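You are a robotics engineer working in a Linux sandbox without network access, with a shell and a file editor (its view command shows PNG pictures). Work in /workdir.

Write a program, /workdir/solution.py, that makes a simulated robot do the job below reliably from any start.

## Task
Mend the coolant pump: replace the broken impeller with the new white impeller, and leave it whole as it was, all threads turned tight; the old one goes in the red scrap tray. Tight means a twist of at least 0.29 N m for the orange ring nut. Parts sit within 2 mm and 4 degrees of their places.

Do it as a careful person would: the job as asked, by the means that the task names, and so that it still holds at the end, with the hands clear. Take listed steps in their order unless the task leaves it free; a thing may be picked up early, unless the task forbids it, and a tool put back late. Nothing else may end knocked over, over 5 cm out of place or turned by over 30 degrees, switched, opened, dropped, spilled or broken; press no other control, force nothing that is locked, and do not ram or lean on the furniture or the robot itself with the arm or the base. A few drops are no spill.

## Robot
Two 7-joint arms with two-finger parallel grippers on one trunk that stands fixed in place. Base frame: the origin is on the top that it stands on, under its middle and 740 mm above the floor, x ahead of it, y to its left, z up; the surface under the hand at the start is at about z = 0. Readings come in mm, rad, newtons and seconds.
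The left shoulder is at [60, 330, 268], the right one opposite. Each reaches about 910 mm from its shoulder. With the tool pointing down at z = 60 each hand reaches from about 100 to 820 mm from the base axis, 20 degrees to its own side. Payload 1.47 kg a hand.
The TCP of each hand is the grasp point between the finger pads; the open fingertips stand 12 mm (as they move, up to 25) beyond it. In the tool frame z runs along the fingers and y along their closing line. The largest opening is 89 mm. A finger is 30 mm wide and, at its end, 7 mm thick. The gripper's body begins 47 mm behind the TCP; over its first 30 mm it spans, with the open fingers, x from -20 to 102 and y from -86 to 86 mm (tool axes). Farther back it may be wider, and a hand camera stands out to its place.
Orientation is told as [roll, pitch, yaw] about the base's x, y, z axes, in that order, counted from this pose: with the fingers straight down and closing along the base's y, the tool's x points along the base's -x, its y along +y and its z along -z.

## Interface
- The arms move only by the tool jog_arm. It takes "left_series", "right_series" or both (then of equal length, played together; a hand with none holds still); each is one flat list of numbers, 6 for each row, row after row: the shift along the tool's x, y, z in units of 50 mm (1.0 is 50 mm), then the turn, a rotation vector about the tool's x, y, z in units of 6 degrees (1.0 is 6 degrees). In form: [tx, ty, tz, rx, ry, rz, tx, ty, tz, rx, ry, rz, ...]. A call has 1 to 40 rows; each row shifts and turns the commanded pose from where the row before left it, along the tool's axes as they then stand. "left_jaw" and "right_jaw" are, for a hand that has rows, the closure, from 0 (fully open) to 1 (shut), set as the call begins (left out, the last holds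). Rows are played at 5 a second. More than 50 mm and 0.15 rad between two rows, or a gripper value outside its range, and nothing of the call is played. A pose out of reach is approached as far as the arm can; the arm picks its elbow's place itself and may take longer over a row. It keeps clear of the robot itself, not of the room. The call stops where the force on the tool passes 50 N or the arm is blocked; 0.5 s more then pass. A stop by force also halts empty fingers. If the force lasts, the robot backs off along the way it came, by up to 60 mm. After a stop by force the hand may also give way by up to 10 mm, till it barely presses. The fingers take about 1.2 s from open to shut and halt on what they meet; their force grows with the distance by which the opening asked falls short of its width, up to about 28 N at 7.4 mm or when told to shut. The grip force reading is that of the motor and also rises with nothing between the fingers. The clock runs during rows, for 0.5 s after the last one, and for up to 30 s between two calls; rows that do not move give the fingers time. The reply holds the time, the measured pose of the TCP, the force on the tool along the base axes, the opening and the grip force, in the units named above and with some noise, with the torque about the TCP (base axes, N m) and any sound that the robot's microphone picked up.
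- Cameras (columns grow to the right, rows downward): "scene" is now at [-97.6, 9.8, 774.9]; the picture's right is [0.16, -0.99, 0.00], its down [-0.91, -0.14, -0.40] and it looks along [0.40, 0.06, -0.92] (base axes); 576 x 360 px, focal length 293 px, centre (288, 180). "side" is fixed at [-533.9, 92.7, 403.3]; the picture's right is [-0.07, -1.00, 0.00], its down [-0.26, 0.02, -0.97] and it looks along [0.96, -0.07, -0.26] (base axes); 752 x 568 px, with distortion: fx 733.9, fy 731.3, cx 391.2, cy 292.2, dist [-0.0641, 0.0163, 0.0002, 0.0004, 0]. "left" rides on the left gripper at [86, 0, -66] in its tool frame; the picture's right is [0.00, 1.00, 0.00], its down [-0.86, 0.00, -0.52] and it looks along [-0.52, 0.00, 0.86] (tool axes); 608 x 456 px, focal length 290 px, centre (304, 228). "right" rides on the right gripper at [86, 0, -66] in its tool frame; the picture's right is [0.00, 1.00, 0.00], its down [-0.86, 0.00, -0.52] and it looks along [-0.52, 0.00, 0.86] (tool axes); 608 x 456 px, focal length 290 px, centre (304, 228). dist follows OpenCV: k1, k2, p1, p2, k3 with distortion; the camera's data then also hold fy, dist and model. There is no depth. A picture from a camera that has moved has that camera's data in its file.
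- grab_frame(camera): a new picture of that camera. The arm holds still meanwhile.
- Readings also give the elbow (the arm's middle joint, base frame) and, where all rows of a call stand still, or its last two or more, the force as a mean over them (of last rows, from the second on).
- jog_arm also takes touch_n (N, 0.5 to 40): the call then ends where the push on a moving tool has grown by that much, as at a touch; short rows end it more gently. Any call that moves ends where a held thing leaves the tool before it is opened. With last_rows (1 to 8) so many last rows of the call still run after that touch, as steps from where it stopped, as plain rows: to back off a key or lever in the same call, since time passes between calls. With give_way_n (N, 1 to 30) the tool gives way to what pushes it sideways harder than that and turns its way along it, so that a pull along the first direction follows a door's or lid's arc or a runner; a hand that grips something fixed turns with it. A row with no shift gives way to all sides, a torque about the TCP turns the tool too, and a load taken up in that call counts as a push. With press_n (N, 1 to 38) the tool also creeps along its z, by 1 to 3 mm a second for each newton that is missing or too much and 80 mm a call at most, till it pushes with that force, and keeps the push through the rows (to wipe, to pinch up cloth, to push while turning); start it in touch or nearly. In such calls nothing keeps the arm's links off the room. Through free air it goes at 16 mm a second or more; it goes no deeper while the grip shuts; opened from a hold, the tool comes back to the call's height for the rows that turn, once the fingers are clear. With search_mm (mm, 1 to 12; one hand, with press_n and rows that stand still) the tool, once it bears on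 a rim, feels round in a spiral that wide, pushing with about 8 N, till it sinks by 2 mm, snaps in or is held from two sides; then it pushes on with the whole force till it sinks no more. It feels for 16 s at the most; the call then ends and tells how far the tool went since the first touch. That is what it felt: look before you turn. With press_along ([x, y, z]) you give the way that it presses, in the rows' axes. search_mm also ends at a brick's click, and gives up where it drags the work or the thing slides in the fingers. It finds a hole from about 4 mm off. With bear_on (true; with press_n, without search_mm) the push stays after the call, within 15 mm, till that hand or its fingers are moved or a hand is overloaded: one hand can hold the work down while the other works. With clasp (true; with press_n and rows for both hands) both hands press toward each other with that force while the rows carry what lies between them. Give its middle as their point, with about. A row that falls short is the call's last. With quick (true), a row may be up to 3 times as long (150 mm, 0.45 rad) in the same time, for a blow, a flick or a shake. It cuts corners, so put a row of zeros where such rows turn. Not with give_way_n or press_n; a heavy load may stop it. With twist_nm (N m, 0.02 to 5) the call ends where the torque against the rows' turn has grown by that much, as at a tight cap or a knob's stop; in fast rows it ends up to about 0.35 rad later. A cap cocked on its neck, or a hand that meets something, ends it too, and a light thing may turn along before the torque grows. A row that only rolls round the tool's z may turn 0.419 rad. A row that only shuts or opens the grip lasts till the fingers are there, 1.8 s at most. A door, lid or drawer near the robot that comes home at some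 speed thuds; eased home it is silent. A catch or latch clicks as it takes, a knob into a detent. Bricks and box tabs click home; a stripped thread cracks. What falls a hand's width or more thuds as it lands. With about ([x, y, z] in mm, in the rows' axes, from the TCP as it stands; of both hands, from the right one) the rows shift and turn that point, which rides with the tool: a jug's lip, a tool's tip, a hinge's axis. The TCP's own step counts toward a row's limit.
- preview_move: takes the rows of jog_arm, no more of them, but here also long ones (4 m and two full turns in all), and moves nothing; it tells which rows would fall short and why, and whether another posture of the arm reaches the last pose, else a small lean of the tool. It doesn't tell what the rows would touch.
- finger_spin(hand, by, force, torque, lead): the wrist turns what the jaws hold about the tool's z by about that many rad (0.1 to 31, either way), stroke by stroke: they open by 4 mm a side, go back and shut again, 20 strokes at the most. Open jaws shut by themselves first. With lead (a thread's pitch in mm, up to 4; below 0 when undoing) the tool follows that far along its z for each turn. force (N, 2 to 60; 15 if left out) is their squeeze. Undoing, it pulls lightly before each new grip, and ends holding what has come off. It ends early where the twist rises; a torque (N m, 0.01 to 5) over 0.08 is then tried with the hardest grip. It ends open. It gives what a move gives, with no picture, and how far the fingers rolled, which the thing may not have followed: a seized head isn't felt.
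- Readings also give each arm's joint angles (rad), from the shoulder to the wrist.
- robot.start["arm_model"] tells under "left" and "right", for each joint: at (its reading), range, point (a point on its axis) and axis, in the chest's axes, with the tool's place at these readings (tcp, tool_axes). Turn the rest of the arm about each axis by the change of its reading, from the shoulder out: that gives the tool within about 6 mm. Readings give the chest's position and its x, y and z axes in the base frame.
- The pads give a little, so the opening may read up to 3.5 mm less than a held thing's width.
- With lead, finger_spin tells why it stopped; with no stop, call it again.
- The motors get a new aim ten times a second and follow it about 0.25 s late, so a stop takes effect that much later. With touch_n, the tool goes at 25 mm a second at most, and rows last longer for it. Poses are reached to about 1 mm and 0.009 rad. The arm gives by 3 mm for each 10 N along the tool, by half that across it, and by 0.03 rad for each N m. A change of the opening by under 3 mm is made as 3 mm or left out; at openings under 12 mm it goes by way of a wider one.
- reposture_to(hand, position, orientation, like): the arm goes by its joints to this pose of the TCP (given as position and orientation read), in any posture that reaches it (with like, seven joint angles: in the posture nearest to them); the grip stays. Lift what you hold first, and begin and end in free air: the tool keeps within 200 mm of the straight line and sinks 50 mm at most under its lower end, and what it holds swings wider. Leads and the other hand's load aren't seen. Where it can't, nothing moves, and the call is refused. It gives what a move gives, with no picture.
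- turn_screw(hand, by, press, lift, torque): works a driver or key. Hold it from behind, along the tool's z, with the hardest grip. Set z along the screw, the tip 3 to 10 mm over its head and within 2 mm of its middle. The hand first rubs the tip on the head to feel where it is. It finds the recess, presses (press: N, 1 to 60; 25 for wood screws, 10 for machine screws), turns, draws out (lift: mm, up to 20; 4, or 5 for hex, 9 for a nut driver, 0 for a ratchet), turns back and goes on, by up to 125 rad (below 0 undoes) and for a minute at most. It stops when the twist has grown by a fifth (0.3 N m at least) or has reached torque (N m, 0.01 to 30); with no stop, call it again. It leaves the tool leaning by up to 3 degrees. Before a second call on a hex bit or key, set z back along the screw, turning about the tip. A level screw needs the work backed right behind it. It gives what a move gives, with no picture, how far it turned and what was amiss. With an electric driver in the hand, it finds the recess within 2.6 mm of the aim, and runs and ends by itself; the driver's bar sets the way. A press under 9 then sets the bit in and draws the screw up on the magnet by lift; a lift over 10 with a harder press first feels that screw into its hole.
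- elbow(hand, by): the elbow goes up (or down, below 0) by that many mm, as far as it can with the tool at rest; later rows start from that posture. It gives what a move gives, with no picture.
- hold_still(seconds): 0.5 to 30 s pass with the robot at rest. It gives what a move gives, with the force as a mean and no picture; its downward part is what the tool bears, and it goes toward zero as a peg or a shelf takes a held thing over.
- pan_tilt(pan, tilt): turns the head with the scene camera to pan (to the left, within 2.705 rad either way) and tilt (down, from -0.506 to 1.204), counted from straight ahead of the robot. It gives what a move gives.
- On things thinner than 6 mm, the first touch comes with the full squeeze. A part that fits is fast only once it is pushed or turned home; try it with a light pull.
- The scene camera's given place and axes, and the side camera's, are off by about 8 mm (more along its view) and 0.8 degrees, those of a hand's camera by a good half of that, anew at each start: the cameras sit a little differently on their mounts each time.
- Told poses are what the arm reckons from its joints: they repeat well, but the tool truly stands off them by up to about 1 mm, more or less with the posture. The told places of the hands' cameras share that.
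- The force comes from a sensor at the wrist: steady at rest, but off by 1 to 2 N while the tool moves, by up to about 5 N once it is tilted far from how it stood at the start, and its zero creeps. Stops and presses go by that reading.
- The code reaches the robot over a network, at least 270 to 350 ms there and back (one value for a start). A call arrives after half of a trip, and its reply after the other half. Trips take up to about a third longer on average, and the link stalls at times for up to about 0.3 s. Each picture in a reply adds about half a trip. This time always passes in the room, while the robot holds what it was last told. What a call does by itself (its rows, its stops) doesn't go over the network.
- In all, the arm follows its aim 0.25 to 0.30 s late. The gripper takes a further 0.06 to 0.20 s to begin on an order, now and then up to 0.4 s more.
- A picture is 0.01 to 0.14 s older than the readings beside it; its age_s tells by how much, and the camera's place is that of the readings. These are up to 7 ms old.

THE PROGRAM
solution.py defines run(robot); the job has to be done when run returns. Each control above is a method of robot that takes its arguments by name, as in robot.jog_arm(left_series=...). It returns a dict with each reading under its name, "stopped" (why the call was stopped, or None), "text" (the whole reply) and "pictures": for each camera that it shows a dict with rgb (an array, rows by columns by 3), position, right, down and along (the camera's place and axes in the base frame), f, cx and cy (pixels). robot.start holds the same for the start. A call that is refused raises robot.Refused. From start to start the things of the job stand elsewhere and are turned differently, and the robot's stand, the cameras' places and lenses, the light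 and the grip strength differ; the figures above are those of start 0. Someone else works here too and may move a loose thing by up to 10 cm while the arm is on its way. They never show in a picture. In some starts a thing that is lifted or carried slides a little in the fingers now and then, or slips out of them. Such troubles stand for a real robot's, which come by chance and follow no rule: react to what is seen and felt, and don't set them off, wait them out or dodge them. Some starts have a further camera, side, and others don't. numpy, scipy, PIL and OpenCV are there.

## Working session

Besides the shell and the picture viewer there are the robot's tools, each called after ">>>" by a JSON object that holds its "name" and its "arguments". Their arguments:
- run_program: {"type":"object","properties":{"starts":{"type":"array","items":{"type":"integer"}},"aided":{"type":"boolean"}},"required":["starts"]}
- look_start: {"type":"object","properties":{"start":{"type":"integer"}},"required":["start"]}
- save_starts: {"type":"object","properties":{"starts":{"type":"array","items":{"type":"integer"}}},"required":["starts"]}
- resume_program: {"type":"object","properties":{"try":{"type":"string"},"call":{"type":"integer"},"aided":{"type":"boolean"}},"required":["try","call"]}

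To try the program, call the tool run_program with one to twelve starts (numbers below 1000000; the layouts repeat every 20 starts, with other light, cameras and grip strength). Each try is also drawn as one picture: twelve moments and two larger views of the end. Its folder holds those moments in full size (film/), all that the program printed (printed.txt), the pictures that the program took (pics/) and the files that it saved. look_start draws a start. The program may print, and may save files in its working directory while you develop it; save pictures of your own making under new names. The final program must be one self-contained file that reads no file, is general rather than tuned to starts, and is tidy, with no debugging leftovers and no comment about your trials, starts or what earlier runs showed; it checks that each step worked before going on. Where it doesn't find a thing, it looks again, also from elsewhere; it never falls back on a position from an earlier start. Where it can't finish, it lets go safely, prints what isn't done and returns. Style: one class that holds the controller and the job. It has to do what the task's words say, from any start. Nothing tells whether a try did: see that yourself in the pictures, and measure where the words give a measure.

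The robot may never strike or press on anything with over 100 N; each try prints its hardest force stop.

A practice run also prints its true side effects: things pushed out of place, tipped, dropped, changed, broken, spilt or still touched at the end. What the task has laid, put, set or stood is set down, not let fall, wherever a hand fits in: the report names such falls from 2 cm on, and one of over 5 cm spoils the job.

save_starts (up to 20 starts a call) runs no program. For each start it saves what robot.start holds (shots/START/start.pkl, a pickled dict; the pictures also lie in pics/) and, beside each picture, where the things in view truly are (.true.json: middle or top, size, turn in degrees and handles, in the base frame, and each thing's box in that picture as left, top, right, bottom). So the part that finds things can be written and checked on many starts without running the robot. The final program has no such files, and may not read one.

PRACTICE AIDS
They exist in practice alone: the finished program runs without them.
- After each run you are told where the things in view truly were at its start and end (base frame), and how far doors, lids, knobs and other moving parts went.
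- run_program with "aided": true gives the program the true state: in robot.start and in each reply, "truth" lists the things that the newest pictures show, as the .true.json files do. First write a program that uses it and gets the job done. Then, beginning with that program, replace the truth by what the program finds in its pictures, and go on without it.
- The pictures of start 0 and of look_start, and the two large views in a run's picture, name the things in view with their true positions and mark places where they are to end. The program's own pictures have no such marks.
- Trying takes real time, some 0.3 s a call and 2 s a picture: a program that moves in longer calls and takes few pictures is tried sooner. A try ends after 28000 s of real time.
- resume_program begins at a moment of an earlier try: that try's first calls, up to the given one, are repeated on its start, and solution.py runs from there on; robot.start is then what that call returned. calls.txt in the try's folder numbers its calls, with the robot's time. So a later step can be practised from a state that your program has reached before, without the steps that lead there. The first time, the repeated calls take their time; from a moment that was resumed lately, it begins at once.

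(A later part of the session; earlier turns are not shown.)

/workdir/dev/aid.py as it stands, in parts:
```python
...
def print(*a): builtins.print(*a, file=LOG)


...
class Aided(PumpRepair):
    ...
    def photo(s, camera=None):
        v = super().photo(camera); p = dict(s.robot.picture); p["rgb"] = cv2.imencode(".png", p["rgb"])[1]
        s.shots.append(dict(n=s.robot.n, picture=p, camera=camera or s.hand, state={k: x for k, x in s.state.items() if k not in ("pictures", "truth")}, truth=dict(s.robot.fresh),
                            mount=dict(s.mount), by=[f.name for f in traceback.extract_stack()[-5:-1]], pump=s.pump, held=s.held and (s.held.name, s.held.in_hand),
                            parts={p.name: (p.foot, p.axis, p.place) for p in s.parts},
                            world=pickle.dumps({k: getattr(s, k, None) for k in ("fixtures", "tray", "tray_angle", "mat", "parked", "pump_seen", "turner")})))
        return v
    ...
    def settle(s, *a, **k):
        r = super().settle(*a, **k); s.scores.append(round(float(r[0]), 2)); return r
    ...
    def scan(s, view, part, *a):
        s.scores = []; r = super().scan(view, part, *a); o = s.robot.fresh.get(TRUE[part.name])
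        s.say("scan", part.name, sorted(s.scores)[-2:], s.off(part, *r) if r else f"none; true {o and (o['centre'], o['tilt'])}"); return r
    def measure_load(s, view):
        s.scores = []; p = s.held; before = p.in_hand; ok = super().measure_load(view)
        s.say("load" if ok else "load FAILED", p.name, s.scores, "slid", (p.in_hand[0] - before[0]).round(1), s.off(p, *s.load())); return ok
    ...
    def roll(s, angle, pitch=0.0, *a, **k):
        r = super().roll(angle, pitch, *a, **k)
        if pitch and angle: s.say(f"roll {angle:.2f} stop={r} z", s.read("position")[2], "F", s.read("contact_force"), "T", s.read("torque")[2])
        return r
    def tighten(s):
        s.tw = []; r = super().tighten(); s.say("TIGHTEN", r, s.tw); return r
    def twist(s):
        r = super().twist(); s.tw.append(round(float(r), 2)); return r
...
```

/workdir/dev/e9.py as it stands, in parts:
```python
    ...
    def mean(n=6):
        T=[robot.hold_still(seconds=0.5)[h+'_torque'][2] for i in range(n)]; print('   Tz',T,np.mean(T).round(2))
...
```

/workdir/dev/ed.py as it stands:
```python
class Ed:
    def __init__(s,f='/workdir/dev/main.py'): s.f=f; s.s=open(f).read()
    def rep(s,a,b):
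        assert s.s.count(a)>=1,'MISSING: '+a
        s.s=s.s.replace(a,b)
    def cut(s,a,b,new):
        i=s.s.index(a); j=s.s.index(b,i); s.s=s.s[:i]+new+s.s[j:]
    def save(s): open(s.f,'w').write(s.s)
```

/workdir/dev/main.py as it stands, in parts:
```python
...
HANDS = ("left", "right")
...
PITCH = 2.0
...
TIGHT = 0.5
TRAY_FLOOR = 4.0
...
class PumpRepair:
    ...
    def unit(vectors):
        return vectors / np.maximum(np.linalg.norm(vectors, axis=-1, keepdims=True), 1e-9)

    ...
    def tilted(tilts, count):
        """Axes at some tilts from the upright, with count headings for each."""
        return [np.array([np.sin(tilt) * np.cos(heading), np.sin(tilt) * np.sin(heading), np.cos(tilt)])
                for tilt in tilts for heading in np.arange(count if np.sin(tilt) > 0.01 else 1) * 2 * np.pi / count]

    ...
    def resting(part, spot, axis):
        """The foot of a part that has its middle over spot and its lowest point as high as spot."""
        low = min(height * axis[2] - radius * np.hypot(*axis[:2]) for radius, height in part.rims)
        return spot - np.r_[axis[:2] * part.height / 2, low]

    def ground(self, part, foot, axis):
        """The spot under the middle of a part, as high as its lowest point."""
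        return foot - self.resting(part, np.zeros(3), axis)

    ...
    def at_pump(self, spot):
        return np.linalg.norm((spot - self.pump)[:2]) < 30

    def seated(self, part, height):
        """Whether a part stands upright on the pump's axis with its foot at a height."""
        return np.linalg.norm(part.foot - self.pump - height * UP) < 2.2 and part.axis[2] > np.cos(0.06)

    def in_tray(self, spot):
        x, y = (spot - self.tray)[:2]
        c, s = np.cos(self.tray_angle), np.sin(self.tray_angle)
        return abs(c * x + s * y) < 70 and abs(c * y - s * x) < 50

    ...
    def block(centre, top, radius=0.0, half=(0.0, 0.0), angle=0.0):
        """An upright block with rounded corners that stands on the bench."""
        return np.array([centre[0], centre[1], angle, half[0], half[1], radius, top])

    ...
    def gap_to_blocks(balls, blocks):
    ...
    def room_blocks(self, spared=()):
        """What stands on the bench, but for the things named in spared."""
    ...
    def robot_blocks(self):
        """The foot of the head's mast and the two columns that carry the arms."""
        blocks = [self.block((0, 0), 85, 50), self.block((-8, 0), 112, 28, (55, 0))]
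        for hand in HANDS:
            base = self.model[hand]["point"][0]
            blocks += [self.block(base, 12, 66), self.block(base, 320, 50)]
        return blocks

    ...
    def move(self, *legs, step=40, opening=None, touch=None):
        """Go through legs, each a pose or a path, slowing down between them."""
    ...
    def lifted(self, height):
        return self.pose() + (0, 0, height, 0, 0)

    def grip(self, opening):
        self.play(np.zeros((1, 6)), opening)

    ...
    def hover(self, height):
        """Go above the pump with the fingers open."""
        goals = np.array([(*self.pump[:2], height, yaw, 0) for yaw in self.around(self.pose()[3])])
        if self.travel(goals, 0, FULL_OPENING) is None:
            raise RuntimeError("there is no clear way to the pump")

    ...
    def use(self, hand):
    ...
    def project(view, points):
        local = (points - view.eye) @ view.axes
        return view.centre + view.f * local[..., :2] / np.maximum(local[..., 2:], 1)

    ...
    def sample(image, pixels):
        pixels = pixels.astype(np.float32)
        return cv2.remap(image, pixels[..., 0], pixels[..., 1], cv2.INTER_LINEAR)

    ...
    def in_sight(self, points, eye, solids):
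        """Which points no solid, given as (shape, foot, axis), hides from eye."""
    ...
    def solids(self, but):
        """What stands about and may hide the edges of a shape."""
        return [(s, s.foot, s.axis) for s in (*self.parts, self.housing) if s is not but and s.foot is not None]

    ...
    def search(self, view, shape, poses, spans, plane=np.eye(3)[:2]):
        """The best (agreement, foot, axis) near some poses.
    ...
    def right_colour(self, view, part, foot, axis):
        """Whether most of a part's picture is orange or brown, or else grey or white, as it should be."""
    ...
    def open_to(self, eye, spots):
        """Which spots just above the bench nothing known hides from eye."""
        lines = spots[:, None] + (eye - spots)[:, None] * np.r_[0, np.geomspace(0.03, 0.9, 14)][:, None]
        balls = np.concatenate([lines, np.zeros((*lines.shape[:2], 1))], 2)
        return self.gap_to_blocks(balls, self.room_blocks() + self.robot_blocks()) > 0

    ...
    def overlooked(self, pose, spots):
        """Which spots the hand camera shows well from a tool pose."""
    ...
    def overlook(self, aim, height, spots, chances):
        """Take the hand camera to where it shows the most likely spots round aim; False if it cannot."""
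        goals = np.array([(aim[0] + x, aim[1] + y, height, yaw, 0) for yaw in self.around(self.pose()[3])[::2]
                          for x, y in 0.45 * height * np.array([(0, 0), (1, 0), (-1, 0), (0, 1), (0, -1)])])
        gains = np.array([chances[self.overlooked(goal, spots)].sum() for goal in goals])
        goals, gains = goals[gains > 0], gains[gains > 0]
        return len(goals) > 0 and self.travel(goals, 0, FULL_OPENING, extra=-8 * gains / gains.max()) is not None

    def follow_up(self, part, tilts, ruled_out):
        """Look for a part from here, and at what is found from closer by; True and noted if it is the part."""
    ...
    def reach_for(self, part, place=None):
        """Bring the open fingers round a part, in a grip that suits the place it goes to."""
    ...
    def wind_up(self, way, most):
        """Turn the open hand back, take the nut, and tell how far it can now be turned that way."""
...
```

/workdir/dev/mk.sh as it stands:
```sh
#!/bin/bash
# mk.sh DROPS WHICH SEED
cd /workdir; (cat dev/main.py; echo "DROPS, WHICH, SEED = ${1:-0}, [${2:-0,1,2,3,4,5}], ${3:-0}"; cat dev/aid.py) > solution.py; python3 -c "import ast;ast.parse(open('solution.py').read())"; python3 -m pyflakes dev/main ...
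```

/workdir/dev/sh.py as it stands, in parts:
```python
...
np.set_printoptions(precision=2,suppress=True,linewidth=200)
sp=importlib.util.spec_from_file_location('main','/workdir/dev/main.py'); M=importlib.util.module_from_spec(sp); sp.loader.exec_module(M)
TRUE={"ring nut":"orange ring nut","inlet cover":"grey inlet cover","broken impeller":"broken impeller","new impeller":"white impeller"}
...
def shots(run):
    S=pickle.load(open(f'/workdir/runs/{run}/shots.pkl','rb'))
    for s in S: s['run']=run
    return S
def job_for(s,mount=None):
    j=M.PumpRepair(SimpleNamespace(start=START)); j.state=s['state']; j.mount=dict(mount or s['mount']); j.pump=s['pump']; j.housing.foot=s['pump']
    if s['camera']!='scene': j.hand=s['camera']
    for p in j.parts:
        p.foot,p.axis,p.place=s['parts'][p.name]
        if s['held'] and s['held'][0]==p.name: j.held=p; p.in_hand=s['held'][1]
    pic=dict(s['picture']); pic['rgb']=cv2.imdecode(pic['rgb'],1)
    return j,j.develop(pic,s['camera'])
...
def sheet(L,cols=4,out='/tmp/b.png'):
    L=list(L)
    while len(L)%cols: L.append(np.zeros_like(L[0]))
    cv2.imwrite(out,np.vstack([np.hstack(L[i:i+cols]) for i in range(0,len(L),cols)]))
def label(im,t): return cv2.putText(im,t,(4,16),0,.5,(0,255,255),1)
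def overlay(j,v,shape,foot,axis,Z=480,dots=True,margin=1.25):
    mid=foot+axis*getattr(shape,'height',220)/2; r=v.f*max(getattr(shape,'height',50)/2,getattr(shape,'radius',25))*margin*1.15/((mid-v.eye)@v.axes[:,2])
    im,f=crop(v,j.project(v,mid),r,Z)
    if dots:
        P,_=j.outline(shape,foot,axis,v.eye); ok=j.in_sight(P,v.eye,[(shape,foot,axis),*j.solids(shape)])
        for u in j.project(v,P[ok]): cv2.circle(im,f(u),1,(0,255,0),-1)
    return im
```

```bash
cd /workdir; cat > /tmp/e.py <<'EOF'
import sys; sys.path.insert(0,'/workdir/dev')
from ed import Ed
e=Ed()
e.rep("TIGHT = 0.5","TIGHT = 0.36")
e.rep("# it comes to rest, and sway: from how far off it falls back to one of them.\n","# it comes to rest, and sway: from how far off it falls back to one of them. faint: the least\n# agreement with a picture's edges that counts as seeing it.\n")
e.rep("sway=0.12)","sway=0.12, faint=0.52)")
e.rep("sway=0.6)","sway=0.6, faint=0.46)")
e.rep("sway=0.26)","sway=0.26, faint=0.3)")
e.cut('    def right_colour(','    def open_to(','''    def right_colour(self, view, part, foot, axis):
        """Whether both halves of a part's picture are orange or brown, or else grey or white, as they should be."""
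        rows, columns = np.argwhere(cv2.erode(part.section, np.ones((7, 7))))[::13].T
        heights, sides = rows / 4 - 10, columns / 4 * (-1) ** np.arange(len(rows))
        points = foot + np.outer(heights, axis) + np.outer(sides, self.unit(np.cross(axis, view.eye - foot)))
        pixels = self.project(view, points)[None]
        shown = self.in_sight(points, view.eye, self.solids(part)) & (self.sample(1 - view.hidden, pixels)[0] > 0)
        red, green, blue = self.sample(view.rgb, pixels)[0].T + 1.0
        if part in (self.nut, self.old):
            right = (red > 1.4 * blue) & (green > 1.1 * blue)
        else:
            right = (red < 1.4 * blue) & (red > 0.55 * blue)
        if part is self.new:
            right &= green > (0.2 if self.at_pump(foot) else 0.36) * np.percentile(view.rgb[::4, ::4], 90)
        halves = [shown & (upper == (heights > 0.6 * part.height)) for upper in (False, True)]
        return shown.any() and all(right[half].mean() > 0.55 for half in halves if half.sum() > 8)

    def without_mouth(self, view):
        """A picture with the edges of the pump's mouth taken out, as they are easily mistaken for a part's."""
        turn = np.linspace(0, 2 * np.pi, 40)
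        rims = [self.pump + np.c_[radius * np.cos(turn), radius * np.sin(turn), 0 * turn + 119] for radius in (19, 26)]
        mouth = cv2.fillPoly(np.zeros_like(view.hidden), [np.int32(self.project(view, rim)) for rim in rims], 1)
        return SimpleNamespace(**{**vars(view), "grain": view.grain * (1 - mouth[..., None])})

    def fit_freely(self, view, part, poses, spans):
        """The best fit near some poses for a part that may lean on something."""
        view = self.without_mouth(view) if self.at_pump(poses[0][0]) else view
        start = self.search(view, part, poses, spans)[1:]
        return self.settle(view, part, start, start, (4, 4, 4, 0.08, 0.08, 0.15))

    def fit_at_rest(self, view, part, foot, axis, span):
        """The best fit near a pose for a part that rests on the bench, in the tray or on the pump's axis."""
        if self.at_pump(foot):
            heights = [height for height in foot[2] + np.arange(-8, 8.1) if height > part.seat - 1.5] or [part.seat]
            start = self.search(view, part, [(self.pump + height * UP, UP) for height in heights], (1.5, 1.5, 0))[1:]
            return self.settle(view, part, start, (np.r_[self.pump[:2], start[0][2]], UP),
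                               (0.5, 0.5, 2, 0.012, 0.012, 0.012))
        spot = self.ground(part, foot, axis)
        spot[2] = TRAY_FLOOR if self.in_tray(spot) else 0
        tilt = min(part.rests, key=lambda rest: abs(np.cos(rest) - axis[2]))
        axis = np.r_[np.sin(tilt) * self.unit(axis[:2]), np.cos(tilt)]
        axes = [Rotation.from_rotvec(turn * UP).apply(axis) for turn in (0, -0.15, 0.15)[:1 + 2 * (np.sin(tilt) > 0.1)]]
        start = self.search(view, part, [(self.resting(part, spot, a), a) for a in axes], (span, span, 0))[1:]
        return self.settle(view, part, start, start, (3, 3, 0.7, 0.008, 0.008, 0.1))

    def choose(self, view, part, fits):
        """Note the best of some fits as a part's pose; False if none of them will do."""
        for score, foot, axis in sorted(fits, key=lambda fit: -fit[0]):
            if score > part.faint and self.right_colour(view, part, foot, axis):
                part.foot, part.axis = foot, axis
                return True
        return False

    def spot(self, view, part):
        """Find a part near its last pose; True and noted if it is there."""
        fits = [self.fit_at_rest(view, part, part.foot, part.axis, 12)]
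        if fits[0][0] < part.faint + 0.25:
            score, foot, axis = self.fit_freely(view, part, [(part.foot, part.axis)], (12, 12, 16))
            fits.append((score - 0.1, foot, axis))
        return self.choose(view, part, fits)

    def spot_on_pump(self, view, part):
        """Look whether a part has fallen onto the pump; True and noted if it has."""
        fits = [self.fit_at_rest(view, part, self.pump + (part.seat + 7) * UP, UP, 0)]
        middle = self.pump + (part.seat + 12 + part.height / 2) * UP
        for tilt in (0, 0.14, 0.3):
            poses = [(middle - axis * part.height / 2, axis) for axis in self.tilted([tilt], 8)]
            score, foot, axis = self.fit_freely(view, part, poses, (22, 22, 22))
            fits += [(score - 0.1, foot, axis)] * bool(foot[2] > part.seat - 4)
        return self.choose(view, part, fits)

''')
e.rep("def scan(self, view, part, tilts, ruled_out=(), least=0.42):","def scan(self, view, part, least, ruled_out):")
e.rep('''        taken = self.room_blocks(["pump"]) + [self.block(self.pump, 75, 40)] + [self.block(spot, 75, 12) for spot in ruled_out]
        best = (least, None)
''','''        taken = self.room_blocks(["pump"]) + self.robot_blocks() + [self.block(self.pump, 75, 40)]
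        taken += [self.block(spot, 75, 12) for spot in ruled_out]
        best, tilts = (least, None), (0,) if part.last is None else part.rests
''')
e.cut('    def follow_up(','    def measure_load(','''    def follow_up(self, part, least, ruled_out):
        """Look for a part from here, and at what is found from closer by; True and noted if it is the part."""
        found = self.scan(self.photo(), part, least, ruled_out)
        for _ in range(4):
            if not found:
                break
            lead = self.ground(part, *found)
            near = any(self.overlook(lead, height, lead[None] + 20 * UP, np.ones(1)) for height in (170, 240))
            found = near and self.scan(self.photo(), part, least - 0.04, ruled_out)
            if found and np.linalg.norm(self.ground(part, *found) - lead) < 15:
                part.foot, part.axis = found
                return True
            ruled_out.append(lead)
        return False

    def sweep(self, part, least):
        """Look over the bench with one hand and then the other, beginning where a part was last."""
        centre = self.pump if part.last is None else part.last
        ticks = np.arange(-630, 631, 30.0)
        unseen = np.array([self.pump + (x, y, 20) for x in ticks for y in ticks if np.hypot(x, y) < 630])
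        unseen = unseen[self.gap_to_blocks(np.c_[unseen, np.full(len(unseen), 12)][:, None],
                                           self.room_blocks() + self.robot_blocks()) > 0]
        for hand in sorted(HANDS, key=lambda hand: hand != self.hand):
            spots, ruled_out = unseen, []
            for _ in range(14):
                reach = np.linalg.norm(spots[:, :2] - self.model[hand]["point"][0][:2], axis=1)
                chances = np.exp(-np.linalg.norm((spots - centre)[:, :2], axis=1) / 110) * (reach < 780)
                if not chances.any():
                    break
                self.use(hand)
                aim, doubts = spots[chances.argmax()], len(ruled_out)
                if not self.overlook(aim, 280, spots, chances):
                    spots = spots[np.linalg.norm(spots - aim, axis=1) > 120]
                    continue
                pose = self.pose()
                if self.follow_up(part, least, ruled_out):
                    return True
                if len(ruled_out) == doubts:
                    unseen = unseen[~self.overlooked(pose, unseen)]
                    spots = spots[~self.overlooked(pose, spots) & (np.linalg.norm(spots - aim, axis=1) > 20)]
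        return False

    def look_for(self, part):
        """Find a part that is missing: on the pump if it was lost near there, else on the bench."""
        if part.last is not None and part.last[2] > 60 and np.linalg.norm((part.last - self.pump)[:2]) < 120:
            self.hover(200)
            if self.spot_on_pump(self.photo(), part):
                part.place = "astray"
                return
        if not any(self.sweep(part, part.faint + margin) for margin in (0.12, 0.04)):
            raise RuntimeError(f"the {part.name} was not found")
        part.place = "astray" if self.in_tray(self.ground(part, part.foot, part.axis)) else "bench"

''')
e.cut('    def tighten(self):','    # ------------------------------------------------------------------ the job','''    def tighten(self):
        """Turn the nut on in small steps; True if the twist on it is read as tight more than once."""
        self.grip(self.nut.opening)
        idle, twists = self.twist(), []
        for _ in range(int(self.wind_up(-1, 0.45) / 0.035)):
            self.roll(-0.035)
            twists.append(self.twist() - idle)
        self.grip(self.nut.opening)
        return sum(twist > TIGHT for twist in twists) > 1

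    def run_down(self):
        """Turn the nut down its thread until it resists at its seat; False if it jams on the way."""
        nut, jams = self.nut, 0
        for _ in range(24):
            brisk = (nut.foot[2] - nut.seat - 0.8) / PITCH * 2 * np.pi
            angle = self.wind_up(-1, max(brisk, 0) + 5)
            brisk = np.clip(brisk, 0, angle)
            stopped = self.roll(-brisk, PITCH, twist_nm=0.2) or self.roll(brisk - angle, PITCH, 0.1, twist_nm=0.2)
            nut.foot = nut.foot - angle / (2 * np.pi) * PITCH * UP
            self.grip(nut.opening)
            if stopped or nut.foot[2] < nut.seat:
                if not self.spot(self.photo(), nut):
                    raise RuntimeError("the ring nut is not seen on the pump")
                if stopped and nut.foot[2] < nut.seat + 1.5:
                    return True
                jams += 1
            if jams > 3:
                break
        return False

    def screw_on(self):
        """Run the nut down, tighten it and look at it. If it jams, the cover under it is in doubt."""
        self.use(self.turner)
        self.reach_for(self.nut)
        if not self.run_down():
            self.cover.place = "astray"
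            raise RuntimeError("the ring nut does not come home")
        if not (any(self.tighten() for _ in range(3)) and any(self.tighten() for _ in range(3))):
            raise RuntimeError("the ring nut is not tight yet")
        self.move(self.lifted(35), step=15)
        view = self.photo()
        self.tight = all(self.spot(view, part) and self.seated(part, part.seat) for part in (self.nut, self.cover))
        if not self.tight:
            raise RuntimeError("the ring nut and the cover are not seen in their seats")

''')
e.save()
EOF
python3 /tmp/e.py; cat > dev/t_fit.py <<'EOF'
# replay spot / spot_on_pump on saved shots:  t_fit.py RUN...
import sys; sys.path.insert(0,'/workdir/dev')
from sh import *
UP=M.UP; R={}; bad=[]
for run in sys.argv[1:]:
    seen={}
    for s in shots(run):
        if s['camera']=='scene' or not s['mount'] or s['held'] or not {'reach_for','put','screw_on'}&set(s['by'][-2:]): continue
        j,v=job_for(s)
        c=[p for p in j.parts if p.foot is not None and np.linalg.norm((p.foot-v.tcp)[:2])<40 and TRUE[p.name] in s['truth']]
        if not c: continue
        p=max(c,key=lambda p:p.seat+50*(p is j.nut)); t=s['truth'][TRUE[p.name]]; key=(p.name,'pump' if t['centre'][2]>90 else 'low')
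        seen[key]=seen.get(key,0)+1
        if seen[key]>4 or t['tilt']>3: continue
        true=np.array(t['centre'])-UP*p.height/2
        if np.linalg.norm(p.foot-true)>4: p.foot,p.axis=true+(1,-1,1),UP
        sc=[]; o=j.settle; j.settle=lambda *a,**k:(sc.append(o(*a,**k)),sc[-1])[1]
        for fn in ['spot']+['spot_on_pump']*(key[1]=='pump' and seen[key]==1):
            sc.clear(); ok=getattr(j,fn)(v,p); err=p.foot+p.axis*p.height/2-t['centre']; tilt=np.degrees(np.arccos(min(1,p.axis[2])))
            if not ok or np.abs(err).max()>2 or tilt>t['tilt']+2.5: print('BAD',run,s['n'],fn,key,ok,err,round(tilt),[round(float(x[0]),2) for x in sc]); bad.append(label(overlay(j,v,p,p.foot,p.axis,400),f"{run} {s['n']}"))
            else: R.setdefault((*key,fn),[]).append(np.r_[err,tilt,sc[0][0]])
        if key[1]=='pump' and seen[key]==1:      # the same picture, asked for a part that is not there
            for q in j.parts:
                if q.foot is not None and not j.at_pump(q.foot):
                    keep=q.foot; q.foot=None; sc.clear()
                    if j.spot_on_pump(v,q): print('FALSE',run,s['n'],q.name,'with',p.name,q.foot.round(),[round(float(x[0]),2) for x in sc]); bad.append(label(overlay(j,v,q,q.foot,q.axis,400),f"{run} {s['n']} false"))
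                    q.foot,q.axis=keep,UP
for k in sorted(R): a=np.array(R[k]); print(k,len(a),'mean',a.mean(0),'sd',a.std(0)[:4],'min',a[:,-1].min().round(2))
if bad: sheet(bad[:12],4,f'/tmp/b{len(sys.argv[1])%2}.png')
EOF
python3 - <<'EOF'
import sys; sys.path.insert(0,'/workdir/dev')
from ed import Ed
e=Ed('/workdir/dev/sh.py'); e.rep("    for p in j.parts:\n        p.foot","    if 'world' in s: vars(j).update(pickle.loads(s['world']))\n    for p in j.parts:\n        p.foot"); e.save()
EOF
(python3 dev/t_fit.py 014_start{5,6,8,9,12,13} > /tmp/s1.txt) & python3 dev/t_fit.py 014_start{14,15,16,17,18,19} > /tmp/s2.txt; wait; cat /tmp/s1.txt /tmp/s2.txt | cut -c1-190
```

```text
BAD 014_start5 145 spot ('new impeller', 'low') True [ 3.08  2.24 -0.35] 0 [0.68]
BAD 014_start6 93 spot_on_pump ('broken impeller', 'pump') True [-0.35 -0.19 13.48] 0 [0.44, 0.31, 0.41, 0.32]
BAD 014_start9 88 spot ('inlet cover', 'low') True [ 0.79  2.14 -0.31] 0 [0.84]
BAD 014_start9 91 spot_on_pump ('broken impeller', 'pump') True [ 0.78  1.7  13.76] 0 [0.45, 0.34, 0.32, 0.38]
BAD 014_start12 114 spot ('new impeller', 'low') False [-0.27 -0.48 -0.31] 0 [0.66]
BAD 014_start12 128 spot ('new impeller', 'pump') False [-0.68 -0.47 -1.25] 0 [0.46, 0.28]
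BAD 014_start12 128 spot_on_pump ('new impeller', 'pump') False [-0.68 -0.47 -1.25] 0 [0.46, 0.37, 0.4, 0.39]
FALSE 014_start13 98 new impeller with broken impeller [226.  57.  84.] [0.67, 0.5, 0.48, 0.51]
FALSE 014_start13 135 broken impeller with new impeller [226.  57.  85.] [0.68, 0.44, 0.45, 0.16]
('broken impeller', 'low', 'spot') 4 mean [-0.14 -0.03 -0.6   0.12  0.73] sd [0.42 0.46 0.12 0.06] min 0.69
('broken impeller', 'pump', 'spot') 16 mean [ 0.    0.34 -0.29  0.23  0.55] sd [0.51 0.82 0.34 0.14] min 0.42
('broken impeller', 'pump', 'spot_on_pump') 4 mean [-0.11 -0.11 -0.52  0.13  0.62] sd [0.37 0.4  0.19 0.13] min 0.54
('inlet cover', 'low', 'spot') 12 mean [ 0.05  0.04 -0.58  0.13  0.83] sd [0.51 0.28 0.15 0.06] min 0.7
('inlet cover', 'pump', 'spot') 18 mean [ 0.1   0.1  -0.47  0.25  0.81] sd [0.49 0.6  0.22 0.13] min 0.67
('inlet cover', 'pump', 'spot_on_pump') 6 mean [-0.03  0.13 -0.41  0.3   0.82] sd [0.41 0.67 0.29 0.14] min 0.72
('new impeller', 'low', 'spot') 5 mean [-0.28 -0.12 -0.43  0.15  0.73] sd [0.18 0.54 0.07 0.07] min 0.65
('new impeller', 'pump', 'spot') 2 mean [-0.11  0.32 -0.51  0.14  0.63] sd [0.51 0.14 0.47 0.04] min 0.58
('new impeller', 'pump', 'spot_on_pump') 2 mean [-0.11  0.33 -0.5   0.14  0.63] sd [0.52 0.13 0.47 0.03] min 0.58
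('ring nut', 'low', 'spot') 14 mean [ 0.29  0.16 -0.18  0.15  0.94] sd [0.6  0.55 0.24 0.1 ] min 0.86
('ring nut', 'pump', 'spot') 18 mean [ 0.    0.05 -0.05  0.26  0.87] sd [0.48 0.59 0.22 0.09] min 0.79
('ring nut', 'pump', 'spot_on_pump') 6 mean [-0.05  0.19 -0.07  0.3   0.85] sd [0.56 0.74 0.19 0.13] min 0.79
FALSE 014_start14 94 new impeller with broken impeller [226.  56.  84.] [0.65, 0.5, 0.43, 0.43]
FALSE 014_start14 132 broken impeller with new impeller [227.  57.  84.] [0.65, 0.57, 0.55, 0.37]
FALSE 014_start15 98 new impeller with broken impeller [170. -49.  84.] [0.73, 0.49, 0.53, 0.42]
FALSE 014_start16 91 new impeller with broken impeller [297. 127.  84.] [0.66, 0.51, 0.47, 0.15]
FALSE 014_start18 91 new impeller with broken impeller [170. -49.  84.] [0.6, 0.08, 0.4, 0.31]
('broken impeller', 'low', 'spot') 6 mean [ 0.01  0.27 -0.62  0.13  0.72] sd [0.41 0.81 0.14 0.03] min 0.63
('broken impeller', 'pump', 'spot') 12 mean [ 0.06  0.13 -0.38  0.18  0.65] sd [0.49 0.73 0.17 0.13] min 0.6
('broken impeller', 'pump', 'spot_on_pump') 6 mean [ 0.08  0.13 -0.39  0.15  0.65] sd [0.49 0.73 0.18 0.08] min 0.6
('inlet cover', 'low', 'spot') 18 mean [-0.13  0.12 -0.46  0.08  0.79] sd [0.41 0.65 0.18 0.03] min 0.65
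('inlet cover', 'pump', 'spot') 24 mean [-0.03  0.11 -0.48  0.15  0.8 ] sd [0.51 0.64 0.2  0.07] min 0.67
('inlet cover', 'pump', 'spot_on_pump') 6 mean [-0.07  0.06 -0.46  0.17  0.83] sd [0.43 0.6  0.15 0.05] min 0.77
('new impeller', 'low', 'spot') 12 mean [-0.01  0.15 -0.35  0.13  0.69] sd [0.39 0.87 0.17 0.06] min 0.56
('new impeller', 'pump', 'spot') 6 mean [-0.05 -0.02 -0.34  0.17  0.63] sd [0.37 0.56 0.37 0.1 ] min 0.49
('new impeller', 'pump', 'spot_on_pump') 6 mean [-0.05 -0.01 -0.34  0.17  0.63] sd [0.37 0.57 0.35 0.1 ] min 0.49
('ring nut', 'low', 'spot') 24 mean [-0.12  0.1  -0.15  0.15  0.94] sd [0.56 0.78 0.23 0.07] min 0.88
('ring nut', 'pump', 'spot') 24 mean [-0.06  0.16  0.    0.16  0.88] sd [0.5  0.65 0.16 0.09] min 0.82
('ring nut', 'pump', 'spot_on_pump') 6 mean [-0.    0.17  0.03  0.18  0.87] sd [0.53 0.71 0.14 0.05] min 0.85
```

```bash
cd /workdir; cat > /tmp/v.py <<'EOF'
import sys; sys.path.insert(0,'/workdir/dev')
from sh import *
L=[]
for s in shots('014_start12'):
    if s['n'] in (111,114,128,20):
        j,v=job_for(s); p=j.new; foot=np.array(s['truth']['white impeller']['centre'])-M.UP*26.5
        px=j.project(v,foot+np.outer([5,15,25,35,45],M.UP)).astype(int); print(s['n'],np.percentile(v.rgb,90),v.rgb[px[:,1],px[:,0]].tolist(),j.right_colour(v,p,foot,M.UP))
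        L.append(label(overlay(j,v,p,foot,M.UP,400,False,2.5),f"{s['n']}"))
sheet(L,4)
EOF
python3 /tmp/v.py
```

```text
20 164.0 [[108, 108, 105], [110, 112, 105], [120, 120, 115], [123, 126, 122], [163, 166, 163]] True
111 174.0 [[49, 50, 52], [50, 51, 54], [101, 104, 110], [119, 123, 126], [120, 123, 127]] True
114 178.0 [[43, 44, 49], [57, 58, 61], [99, 101, 107], [118, 118, 122], [119, 123, 127]] False
128 180.0 [[28, 28, 26], [32, 34, 32], [48, 52, 60], [90, 94, 103], [112, 115, 122]] False
```

View /tmp/b.png

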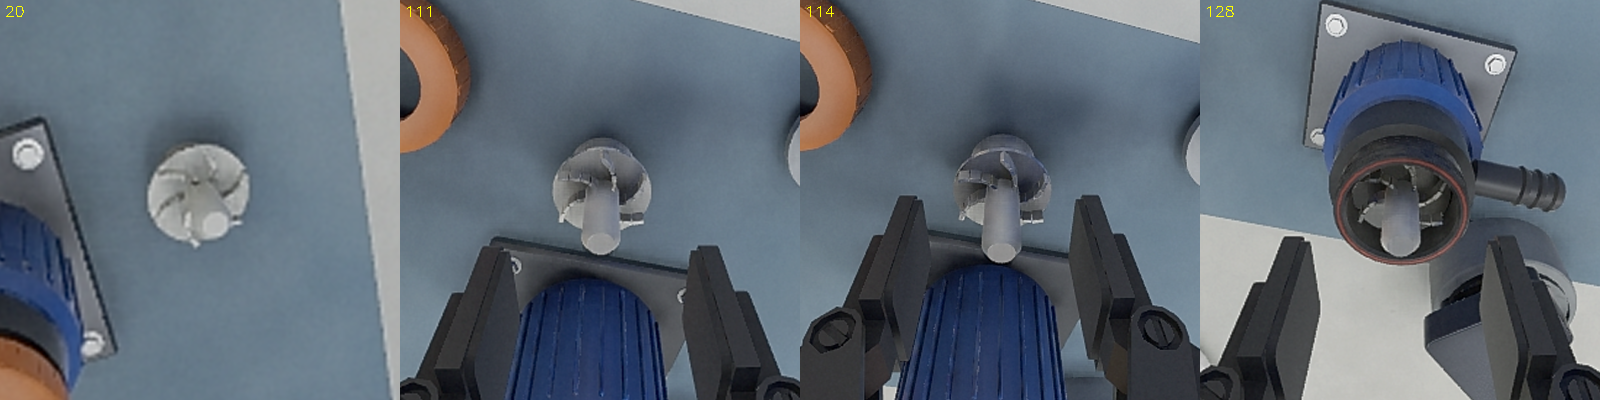

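```bash
cd /workdir; cat > /tmp/e.py <<'EOF'
import sys; sys.path.insert(0,'/workdir/dev')
from ed import Ed
e=Ed()
e.cut('        if part is self.new:\n            right &=','    def without_mouth(','''        if shown.sum() < 20 or (part is self.new and np.percentile(green[shown], 85) < 0.33 * np.percentile(view.rgb, 90)):
            return False
        halves = [shown & (upper == (heights > 0.6 * part.height)) for upper in (False, True)]
        return all(right[half].mean() > 0.55 for half in halves if half.sum() > 8)

''')
e.rep('''            heights = [height for height in foot[2]''','''            view = view if part in (self.nut, self.cover) else self.without_mouth(view)
            heights = [height for height in foot[2]''')
e.save()
EOF
python3 /tmp/e.py; (python3 dev/t_fit.py 014_start{6,9,12} > /tmp/s1.txt) & python3 dev/t_fit.py 014_start{13,14,8} > /tmp/s2.txt; wait; cat /tmp/s1.txt /tmp/s2.txt | grep -v "ring nut'\|cover'" | cut -c1-190; dev/mk.sh 0
```

```text
BAD 014_start12 128 spot ('new impeller', 'pump') False [-0.68 -0.47 -1.25] 0 [0.25, 0.28]
BAD 014_start12 128 spot_on_pump ('new impeller', 'pump') False [-0.68 -0.47 -1.25] 0 [0.25, 0.37, 0.4, 0.39]
('broken impeller', 'low', 'spot') 1 mean [-0.33 -0.17 -0.61  0.15  0.72] sd [0. 0. 0. 0.] min 0.72
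('broken impeller', 'pump', 'spot') 10 mean [-0.04  0.56 -0.24  0.26  0.42] sd [0.54 0.94 0.31 0.15] min 0.32
('broken impeller', 'pump', 'spot_on_pump') 3 mean [-0.19  0.38 -0.44  0.1   0.39] sd [0.55 0.95 0.37 0.06] min 0.33
('new impeller', 'low', 'spot') 2 mean [-0.42 -0.45 -0.5   0.08  0.68] sd [0.15 0.02 0.19 0.06] min 0.66
('broken impeller', 'low', 'spot') 3 mean [ 0.04 -0.22 -0.57  0.1   0.74] sd [0.44 0.2  0.12 0.06] min 0.72
('broken impeller', 'pump', 'spot') 6 mean [ 0.28 -0.31 -0.53  0.14  0.52] sd [0.09 0.48 0.07 0.06] min 0.46
('broken impeller', 'pump', 'spot_on_pump') 3 mean [ 0.28 -0.28 -0.54  0.11  0.51] sd [0.05 0.52 0.09 0.07] min 0.46
('new impeller', 'low', 'spot') 6 mean [-0.08 -0.14 -0.43  0.15  0.73] sd [0.33 0.5  0.08 0.06] min 0.65
('new impeller', 'pump', 'spot') 3 mean [ 0.1   0.11 -0.49  0.13  0.5 ] sd [0.52 0.31 0.38 0.04] min 0.5
('new impeller', 'pump', 'spot_on_pump') 3 mean [ 0.1   0.12 -0.49  0.12  0.5 ] sd [0.52 0.31 0.39 0.04] min 0.5
```

```bash
cd /workdir; cat > /tmp/e.py <<'EOF'
import sys; sys.path.insert(0,'/workdir/dev')
from ed import Ed
e=Ed()
e.rep('''            view = view if part in (self.nut, self.cover) else self.without_mouth(view)
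''','')
e.rep('''            start = self.search(view, part, [(self.pump + height * UP, UP) for height in heights], (1.5, 1.5, 0))[1:]
''','''            poses = [(self.pump + height * UP, UP) for height in heights]
            start = self.search(view if part is self.cover else self.without_mouth(view), part, poses, (1.5, 1.5, 0))[1:]
''')
e.save()
EOF
python3 /tmp/e.py; (python3 dev/t_fit.py 014_start{6,9,12} > /tmp/s1.txt) & python3 dev/t_fit.py 014_start{13,14,8} > /tmp/s2.txt; wait; cat /tmp/s1.txt /tmp/s2.txt | grep -v "low'" | cut -c1-190; dev/mk.sh 0
```

```text
BAD 014_start12 128 spot ('new impeller', 'pump') True [-0.45 -0.36  4.2 ] 0 [0.36, 0.28]
BAD 014_start12 128 spot_on_pump ('new impeller', 'pump') True [-0.47 -0.35  4.16] 0 [0.36, 0.37, 0.4, 0.39]
('broken impeller', 'pump', 'spot') 10 mean [-0.04  0.56 -0.24  0.26  0.52] sd [0.54 0.94 0.31 0.15] min 0.42
('broken impeller', 'pump', 'spot_on_pump') 3 mean [-0.19  0.38 -0.44  0.1   0.51] sd [0.55 0.95 0.37 0.06] min 0.44
('inlet cover', 'pump', 'spot') 8 mean [-0.01  0.06 -0.39  0.29  0.81] sd [0.5  0.83 0.21 0.16] min 0.67
('inlet cover', 'pump', 'spot_on_pump') 3 mean [-0.09  0.23 -0.22  0.41  0.84] sd [0.44 0.85 0.24 0.11] min 0.72
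('ring nut', 'pump', 'spot') 8 mean [-0.08  0.1  -0.06  0.33  0.84] sd [0.54 0.82 0.23 0.09] min 0.79
('ring nut', 'pump', 'spot_on_pump') 3 mean [ 0.05  0.31 -0.1   0.41  0.82] sd [0.64 0.96 0.21 0.07] min 0.79
('broken impeller', 'pump', 'spot') 6 mean [ 0.28 -0.31 -0.53  0.14  0.64] sd [0.09 0.48 0.07 0.06] min 0.6
('broken impeller', 'pump', 'spot_on_pump') 3 mean [ 0.28 -0.28 -0.54  0.11  0.64] sd [0.05 0.52 0.09 0.07] min 0.6
('inlet cover', 'pump', 'spot') 12 mean [ 0.36 -0.09 -0.5   0.2   0.84] sd [0.26 0.47 0.2  0.1 ] min 0.74
('inlet cover', 'pump', 'spot_on_pump') 3 mean [ 0.32 -0.25 -0.57  0.18  0.84] sd [0.17 0.56 0.2  0.07] min 0.74
('new impeller', 'pump', 'spot') 3 mean [ 0.1   0.11 -0.49  0.13  0.64] sd [0.52 0.31 0.38 0.04] min 0.58
('new impeller', 'pump', 'spot_on_pump') 3 mean [ 0.1   0.12 -0.49  0.12  0.64] sd [0.52 0.31 0.39 0.04] min 0.58
('ring nut', 'pump', 'spot') 12 mean [ 0.29 -0.23  0.02  0.19  0.89] sd [0.15 0.44 0.21 0.07] min 0.88
('ring nut', 'pump', 'spot_on_pump') 3 mean [ 0.22 -0.23  0.    0.19  0.89] sd [0.15 0.47 0.17 0.02] min 0.88
```

>>> {"name": "run_program", "arguments": {"starts": [5,6,9,12,0,1,2,3,4,7,10,11], "aided": true}}

```text
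start 5: the program ran to its end; ended at 502 s after 292 calls; force stops 0; side effects: none; picture: runs/015_start5/film.png
truly, at the start (base frame, mm): white impeller middle [55.0, -93.0, 27.0], turned 92.0 degrees; grey inlet cover middle [170.0, -150.0, 135.0], turned -90.0 degrees; orange ring nut middle [170.0, -150.0, 120.0], turned -90.0 degrees; red scrap tray top [170.0, 70.0, 4.0], turned -90.0 degrees; leaflet middle [442.0, 211.0, 133.0], turned -62.0 degrees; red scrap tray middle [170.0, 70.0, 15.0], turned -90.0 degrees
truly, at the end (base frame, mm): white impeller middle [170.0, -150.0, 111.0], turned 95.0 degrees; grey inlet cover middle [170.0, -150.0, 135.0], turned -89.0 degrees; orange ring nut middle [170.0, -150.0, 120.0], turned -24.0 degrees; broken impeller middle [169.0, 71.0, 31.0], turned -178.0 degrees; red scrap tray top [170.0, 70.0, 4.0], turned -90.0 degrees
done 502

start 6: the program ran to its end; ended at 571 s after 326 calls; force stops 0; side effects: none; picture: runs/015_start6/film.png
truly, at the start (base frame, mm): white impeller middle [173.0, -124.0, 27.0], turned 177.0 degrees; grey inlet cover middle [156.0, -14.0, 135.0], turned -135.0 degrees; orange ring nut middle [156.0, -14.0, 120.0], turned -135.0 degrees; red scrap tray top [311.0, 142.0, 4.0], turned -135.0 degrees; leaflet middle [598.0, 107.0, 133.0], turned -123.0 degrees; red scrap tray middle [311.0, 142.0, 15.0], turned -135.0 degrees
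truly, at the end (base frame, mm): white impeller middle [156.0, -14.0, 111.0], turned -111.0 degrees; grey inlet cover middle [155.0, -14.0, 135.0], turned 109.0 degrees; orange ring nut middle [156.0, -14.0, 120.0], turned -37.0 degrees; broken impeller middle [316.0, 144.0, 31.0], turned -137.0 degrees; red scrap tray top [311.0, 142.0, 4.0], turned -135.0 degrees
done 571

start 9: the program ran to its end; ended at 534 s after 303 calls; force stops 0; side effects: none; picture: runs/015_start9/film.png
truly, at the start (base frame, mm): white impeller middle [231.0, -103.0, 27.0], turned -12.0 degrees; grey inlet cover middle [170.0, 0.0, 135.0], turned -90.0 degrees; orange ring nut middle [170.0, 0.0, 120.0], turned -90.0 degrees; red scrap tray top [170.0, 220.0, 4.0], turned -90.0 degrees; leaflet middle [404.0, 376.0, 133.0], turned -81.0 degrees; red scrap tray middle [170.0, 220.0, 15.0], turned -90.0 degrees
truly, at the end (base frame, mm): white impeller middle [170.0, 0.0, 111.0], turned -4.0 degrees; grey inlet cover middle [170.0, 0.0, 135.0], turned -117.0 degrees; orange ring nut middle [170.0, 0.0, 120.0], turned -98.0 degrees; broken impeller middle [171.0, 223.0, 31.0], turned -90.0 degrees; red scrap tray top [170.0, 220.0, 4.0], turned -90.0 degrees
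done 533

start 12: the program ran to its end; ended at 464 s after 296 calls; force stops 0; side effects: none; picture: runs/015_start12/film.png
truly, at the start (base frame, mm): white impeller middle [230.0, -70.0, 27.0], turned -135.0 degrees; grey inlet cover middle [156.0, -14.0, 135.0], turned -135.0 degrees; orange ring nut middle [156.0, -14.0, 120.0], turned -135.0 degrees; red scrap tray top [311.0, 142.0, 4.0], turned -135.0 degrees; leaflet middle [545.0, 3.0, 133.0], turned -119.0 degrees; red scrap tray middle [311.0, 142.0, 15.0], turned -135.0 degrees
truly, at the end (base frame, mm): white impeller middle [155.0, -14.0, 111.0], turned -135.0 degrees; grey inlet cover middle [155.0, -15.0, 135.0], turned -136.0 degrees; orange ring nut middle [156.0, -14.0, 120.0], turned -39.0 degrees; broken impeller middle [308.0, 139.0, 31.0], turned -135.0 degrees; red scrap tray top [311.0, 142.0, 4.0], turned -135.0 degrees
done 464

start 0: the program ran to its end; ended at 463 s after 276 calls; force stops 0; side effects: none; picture: runs/015_start0/film.png
truly, at the start (base frame, mm): white impeller middle [103.0, -179.0, 27.0], turned -156.0 degrees; grey inlet cover middle [226.0, 57.0, 135.0], turned -135.0 degrees; orange ring nut middle [226.0, 57.0, 120.0], turned -135.0 degrees; red scrap tray top [382.0, 212.0, 4.0], turned -135.0 degrees; leaflet middle [591.0, 56.0, 133.0], turned -139.0 degrees; red scrap tray middle [382.0, 212.0, 15.0], turned -135.0 degrees
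truly, at the end (base frame, mm): white impeller middle [226.0, 57.0, 111.0], turned -152.0 degrees; grey inlet cover middle [227.0, 56.0, 135.0], turned 134.0 degrees; orange ring nut middle [226.0, 57.0, 120.0], turned -103.0 degrees; broken impeller middle [380.0, 216.0, 31.0], turned -135.0 degrees; red scrap tray top [382.0, 212.0, 4.0], turned -135.0 degrees
done 463

start 1: the program ran to its end; ended at 471 s after 277 calls; force stops 0; side effects: none; picture: runs/015_start1/film.png
truly, at the start (base frame, mm): white impeller middle [162.0, 111.0, 27.0], turned 162.0 degrees; grey inlet cover middle [156.0, -14.0, 135.0], turned -135.0 degrees; orange ring nut middle [156.0, -14.0, 120.0], turned -135.0 degrees; red scrap tray top [311.0, 141.0, 4.0], turned -135.0 degrees; leaflet middle [562.0, 28.0, 133.0], turned -130.0 degrees; red scrap tray middle [311.0, 141.0, 15.0], turned -135.0 degrees
truly, at the end (base frame, mm): white impeller middle [155.0, -14.0, 111.0], turned -168.0 degrees; grey inlet cover middle [156.0, -14.0, 135.0], turned -77.0 degrees; orange ring nut middle [156.0, -14.0, 120.0], turned -82.0 degrees; broken impeller middle [308.0, 140.0, 31.0], turned -135.0 degrees; red scrap tray top [311.0, 141.0, 4.0], turned -135.0 degrees
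done 471

start 2: the program ran to its end; ended at 505 s after 294 calls; force stops 0; side effects: none; picture: runs/015_start2/film.png
truly, at the start (base frame, mm): white impeller middle [86.0, 87.0, 27.0], turned -14.0 degrees; grey inlet cover middle [226.0, 57.0, 135.0], turned -135.0 degrees; orange ring nut middle [226.0, 57.0, 120.0], turned -135.0 degrees; red scrap tray top [382.0, 212.0, 4.0], turned -135.0 degrees; leaflet middle [530.0, 63.0, 133.0], turned -125.0 degrees; red scrap tray middle [382.0, 212.0, 15.0], turned -135.0 degrees
truly, at the end (base frame, mm): white impeller middle [226.0, 57.0, 111.0], turned -14.0 degrees; grey inlet cover middle [226.0, 57.0, 135.0], turned -134.0 degrees; orange ring nut middle [226.0, 57.0, 120.0], turned -114.0 degrees; broken impeller middle [384.0, 208.0, 31.0], turned -134.0 degrees; red scrap tray top [382.0, 212.0, 4.0], turned -135.0 degrees
done 505

start 3: the program ran to its end; ended at 481 s after 276 calls; force stops 0; side effects: none; picture: runs/015_start3/film.png
truly, at the start (base frame, mm): white impeller middle [195.0, -133.0, 27.0], turned 155.0 degrees; grey inlet cover middle [170.0, 0.0, 135.0], turned -90.0 degrees; orange ring nut middle [170.0, 0.0, 120.0], turned -90.0 degrees; red scrap tray top [170.0, 220.0, 4.0], turned -90.0 degrees; leaflet middle [450.0, 357.0, 133.0], turned -64.0 degrees; red scrap tray middle [170.0, 220.0, 15.0], turned -90.0 degrees
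truly, at the end (base frame, mm): white impeller middle [170.0, 0.0, 111.0], turned 155.0 degrees; grey inlet cover middle [170.0, -1.0, 135.0], turned -91.0 degrees; orange ring nut middle [170.0, 0.0, 120.0], turned -119.0 degrees; broken impeller middle [172.0, 220.0, 31.0], turned -60.0 degrees; red scrap tray top [170.0, 220.0, 4.0], turned -90.0 degrees
done 481

start 4: the program ran to its end; ended at 554 s after 314 calls; force stops 0; side effects: none; picture: runs/015_start4/film.png
truly, at the start (base frame, mm): white impeller middle [117.0, 117.0, 27.0], turned -39.0 degrees; grey inlet cover middle [156.0, -14.0, 135.0], turned -135.0 degrees; orange ring nut middle [156.0, -14.0, 120.0], turned -135.0 degrees; red scrap tray top [311.0, 141.0, 4.0], turned -135.0 degrees; leaflet middle [599.0, 106.0, 133.0], turned -122.0 degrees; red scrap tray middle [311.0, 141.0, 15.0], turned -135.0 degrees
truly, at the end (base frame, mm): white impeller middle [156.0, -14.0, 111.0], turned -130.0 degrees; grey inlet cover middle [156.0, -15.0, 135.0], turned -135.0 degrees; orange ring nut middle [156.0, -14.0, 120.0], turned -134.0 degrees; broken impeller middle [310.0, 140.0, 31.0], turned -135.0 degrees; red scrap tray top [311.0, 141.0, 4.0], turned -135.0 degrees
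done 554

start 7: the program ran to its end; ended at 494 s after 278 calls; force stops 0; side effects: none; picture: runs/015_start7/film.png
truly, at the start (base frame, mm): white impeller middle [151.0, 103.0, 27.0], turned 39.0 degrees; grey inlet cover middle [156.0, -14.0, 135.0], turned -135.0 degrees; orange ring nut middle [156.0, -14.0, 120.0], turned -135.0 degrees; red scrap tray top [311.0, 142.0, 4.0], turned -135.0 degrees; red scrap tray middle [311.0, 142.0, 15.0], turned -135.0 degrees; leaflet middle [571.0, 21.0, 133.0], turned -123.0 degrees
truly, at the end (base frame, mm): white impeller middle [156.0, -14.0, 111.0], turned 69.0 degrees; grey inlet cover middle [156.0, -14.0, 135.0], turned -135.0 degrees; orange ring nut middle [156.0, -14.0, 120.0], turned -80.0 degrees; broken impeller middle [308.0, 140.0, 31.0], turned -135.0 degrees; red scrap tray top [311.0, 142.0, 4.0], turned -135.0 degrees
done 494

start 10: the program ran to its end; ended at 484 s after 279 calls; force stops 0; side effects: none; picture: runs/015_start10/film.png
truly, at the start (base frame, mm): white impeller middle [286.0, -68.0, 27.0], turned -161.0 degrees; grey inlet cover middle [226.0, 57.0, 135.0], turned -135.0 degrees; orange ring nut middle [226.0, 57.0, 120.0], turned -135.0 degrees; broken impeller middle [226.0, 57.0, 111.0], turned -135.0 degrees; red scrap tray top [382.0, 212.0, 4.0], turned -135.0 degrees; leaflet middle [589.0, 82.0, 133.0], turned -137.0 degrees; red scrap tray middle [382.0, 212.0, 15.0], turned -135.0 degrees
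truly, at the end (base frame, mm): white impeller middle [226.0, 57.0, 111.0], turned -161.0 degrees; grey inlet cover middle [226.0, 57.0, 135.0], turned 135.0 degrees; orange ring nut middle [226.0, 57.0, 120.0], turned 168.0 degrees; broken impeller middle [377.0, 212.0, 31.0], turned -135.0 degrees; red scrap tray top [382.0, 212.0, 4.0], turned -135.0 degrees
done 484

start 11: the program ran to its end; ended at 476 s after 284 calls; force stops 0; side effects: none; picture: runs/015_start11/film.png
truly, at the start (base frame, mm): white impeller middle [61.0, 82.0, 27.0], turned 72.0 degrees; grey inlet cover middle [226.0, 57.0, 135.0], turned -135.0 degrees; orange ring nut middle [226.0, 57.0, 120.0], turned -135.0 degrees; red scrap tray top [382.0, 212.0, 4.0], turned -135.0 degrees; leaflet middle [622.0, 60.0, 133.0], turned -131.0 degrees; red scrap tray middle [382.0, 212.0, 15.0], turned -135.0 degrees
truly, at the end (base frame, mm): white impeller middle [226.0, 56.0, 111.0], turned 72.0 degrees; grey inlet cover middle [226.0, 56.0, 135.0], turned -135.0 degrees; orange ring nut middle [226.0, 57.0, 120.0], turned -126.0 degrees; broken impeller middle [381.0, 212.0, 31.0], turned -135.0 degrees; red scrap tray top [382.0, 212.0, 4.0], turned -135.0 degrees
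done 476
```

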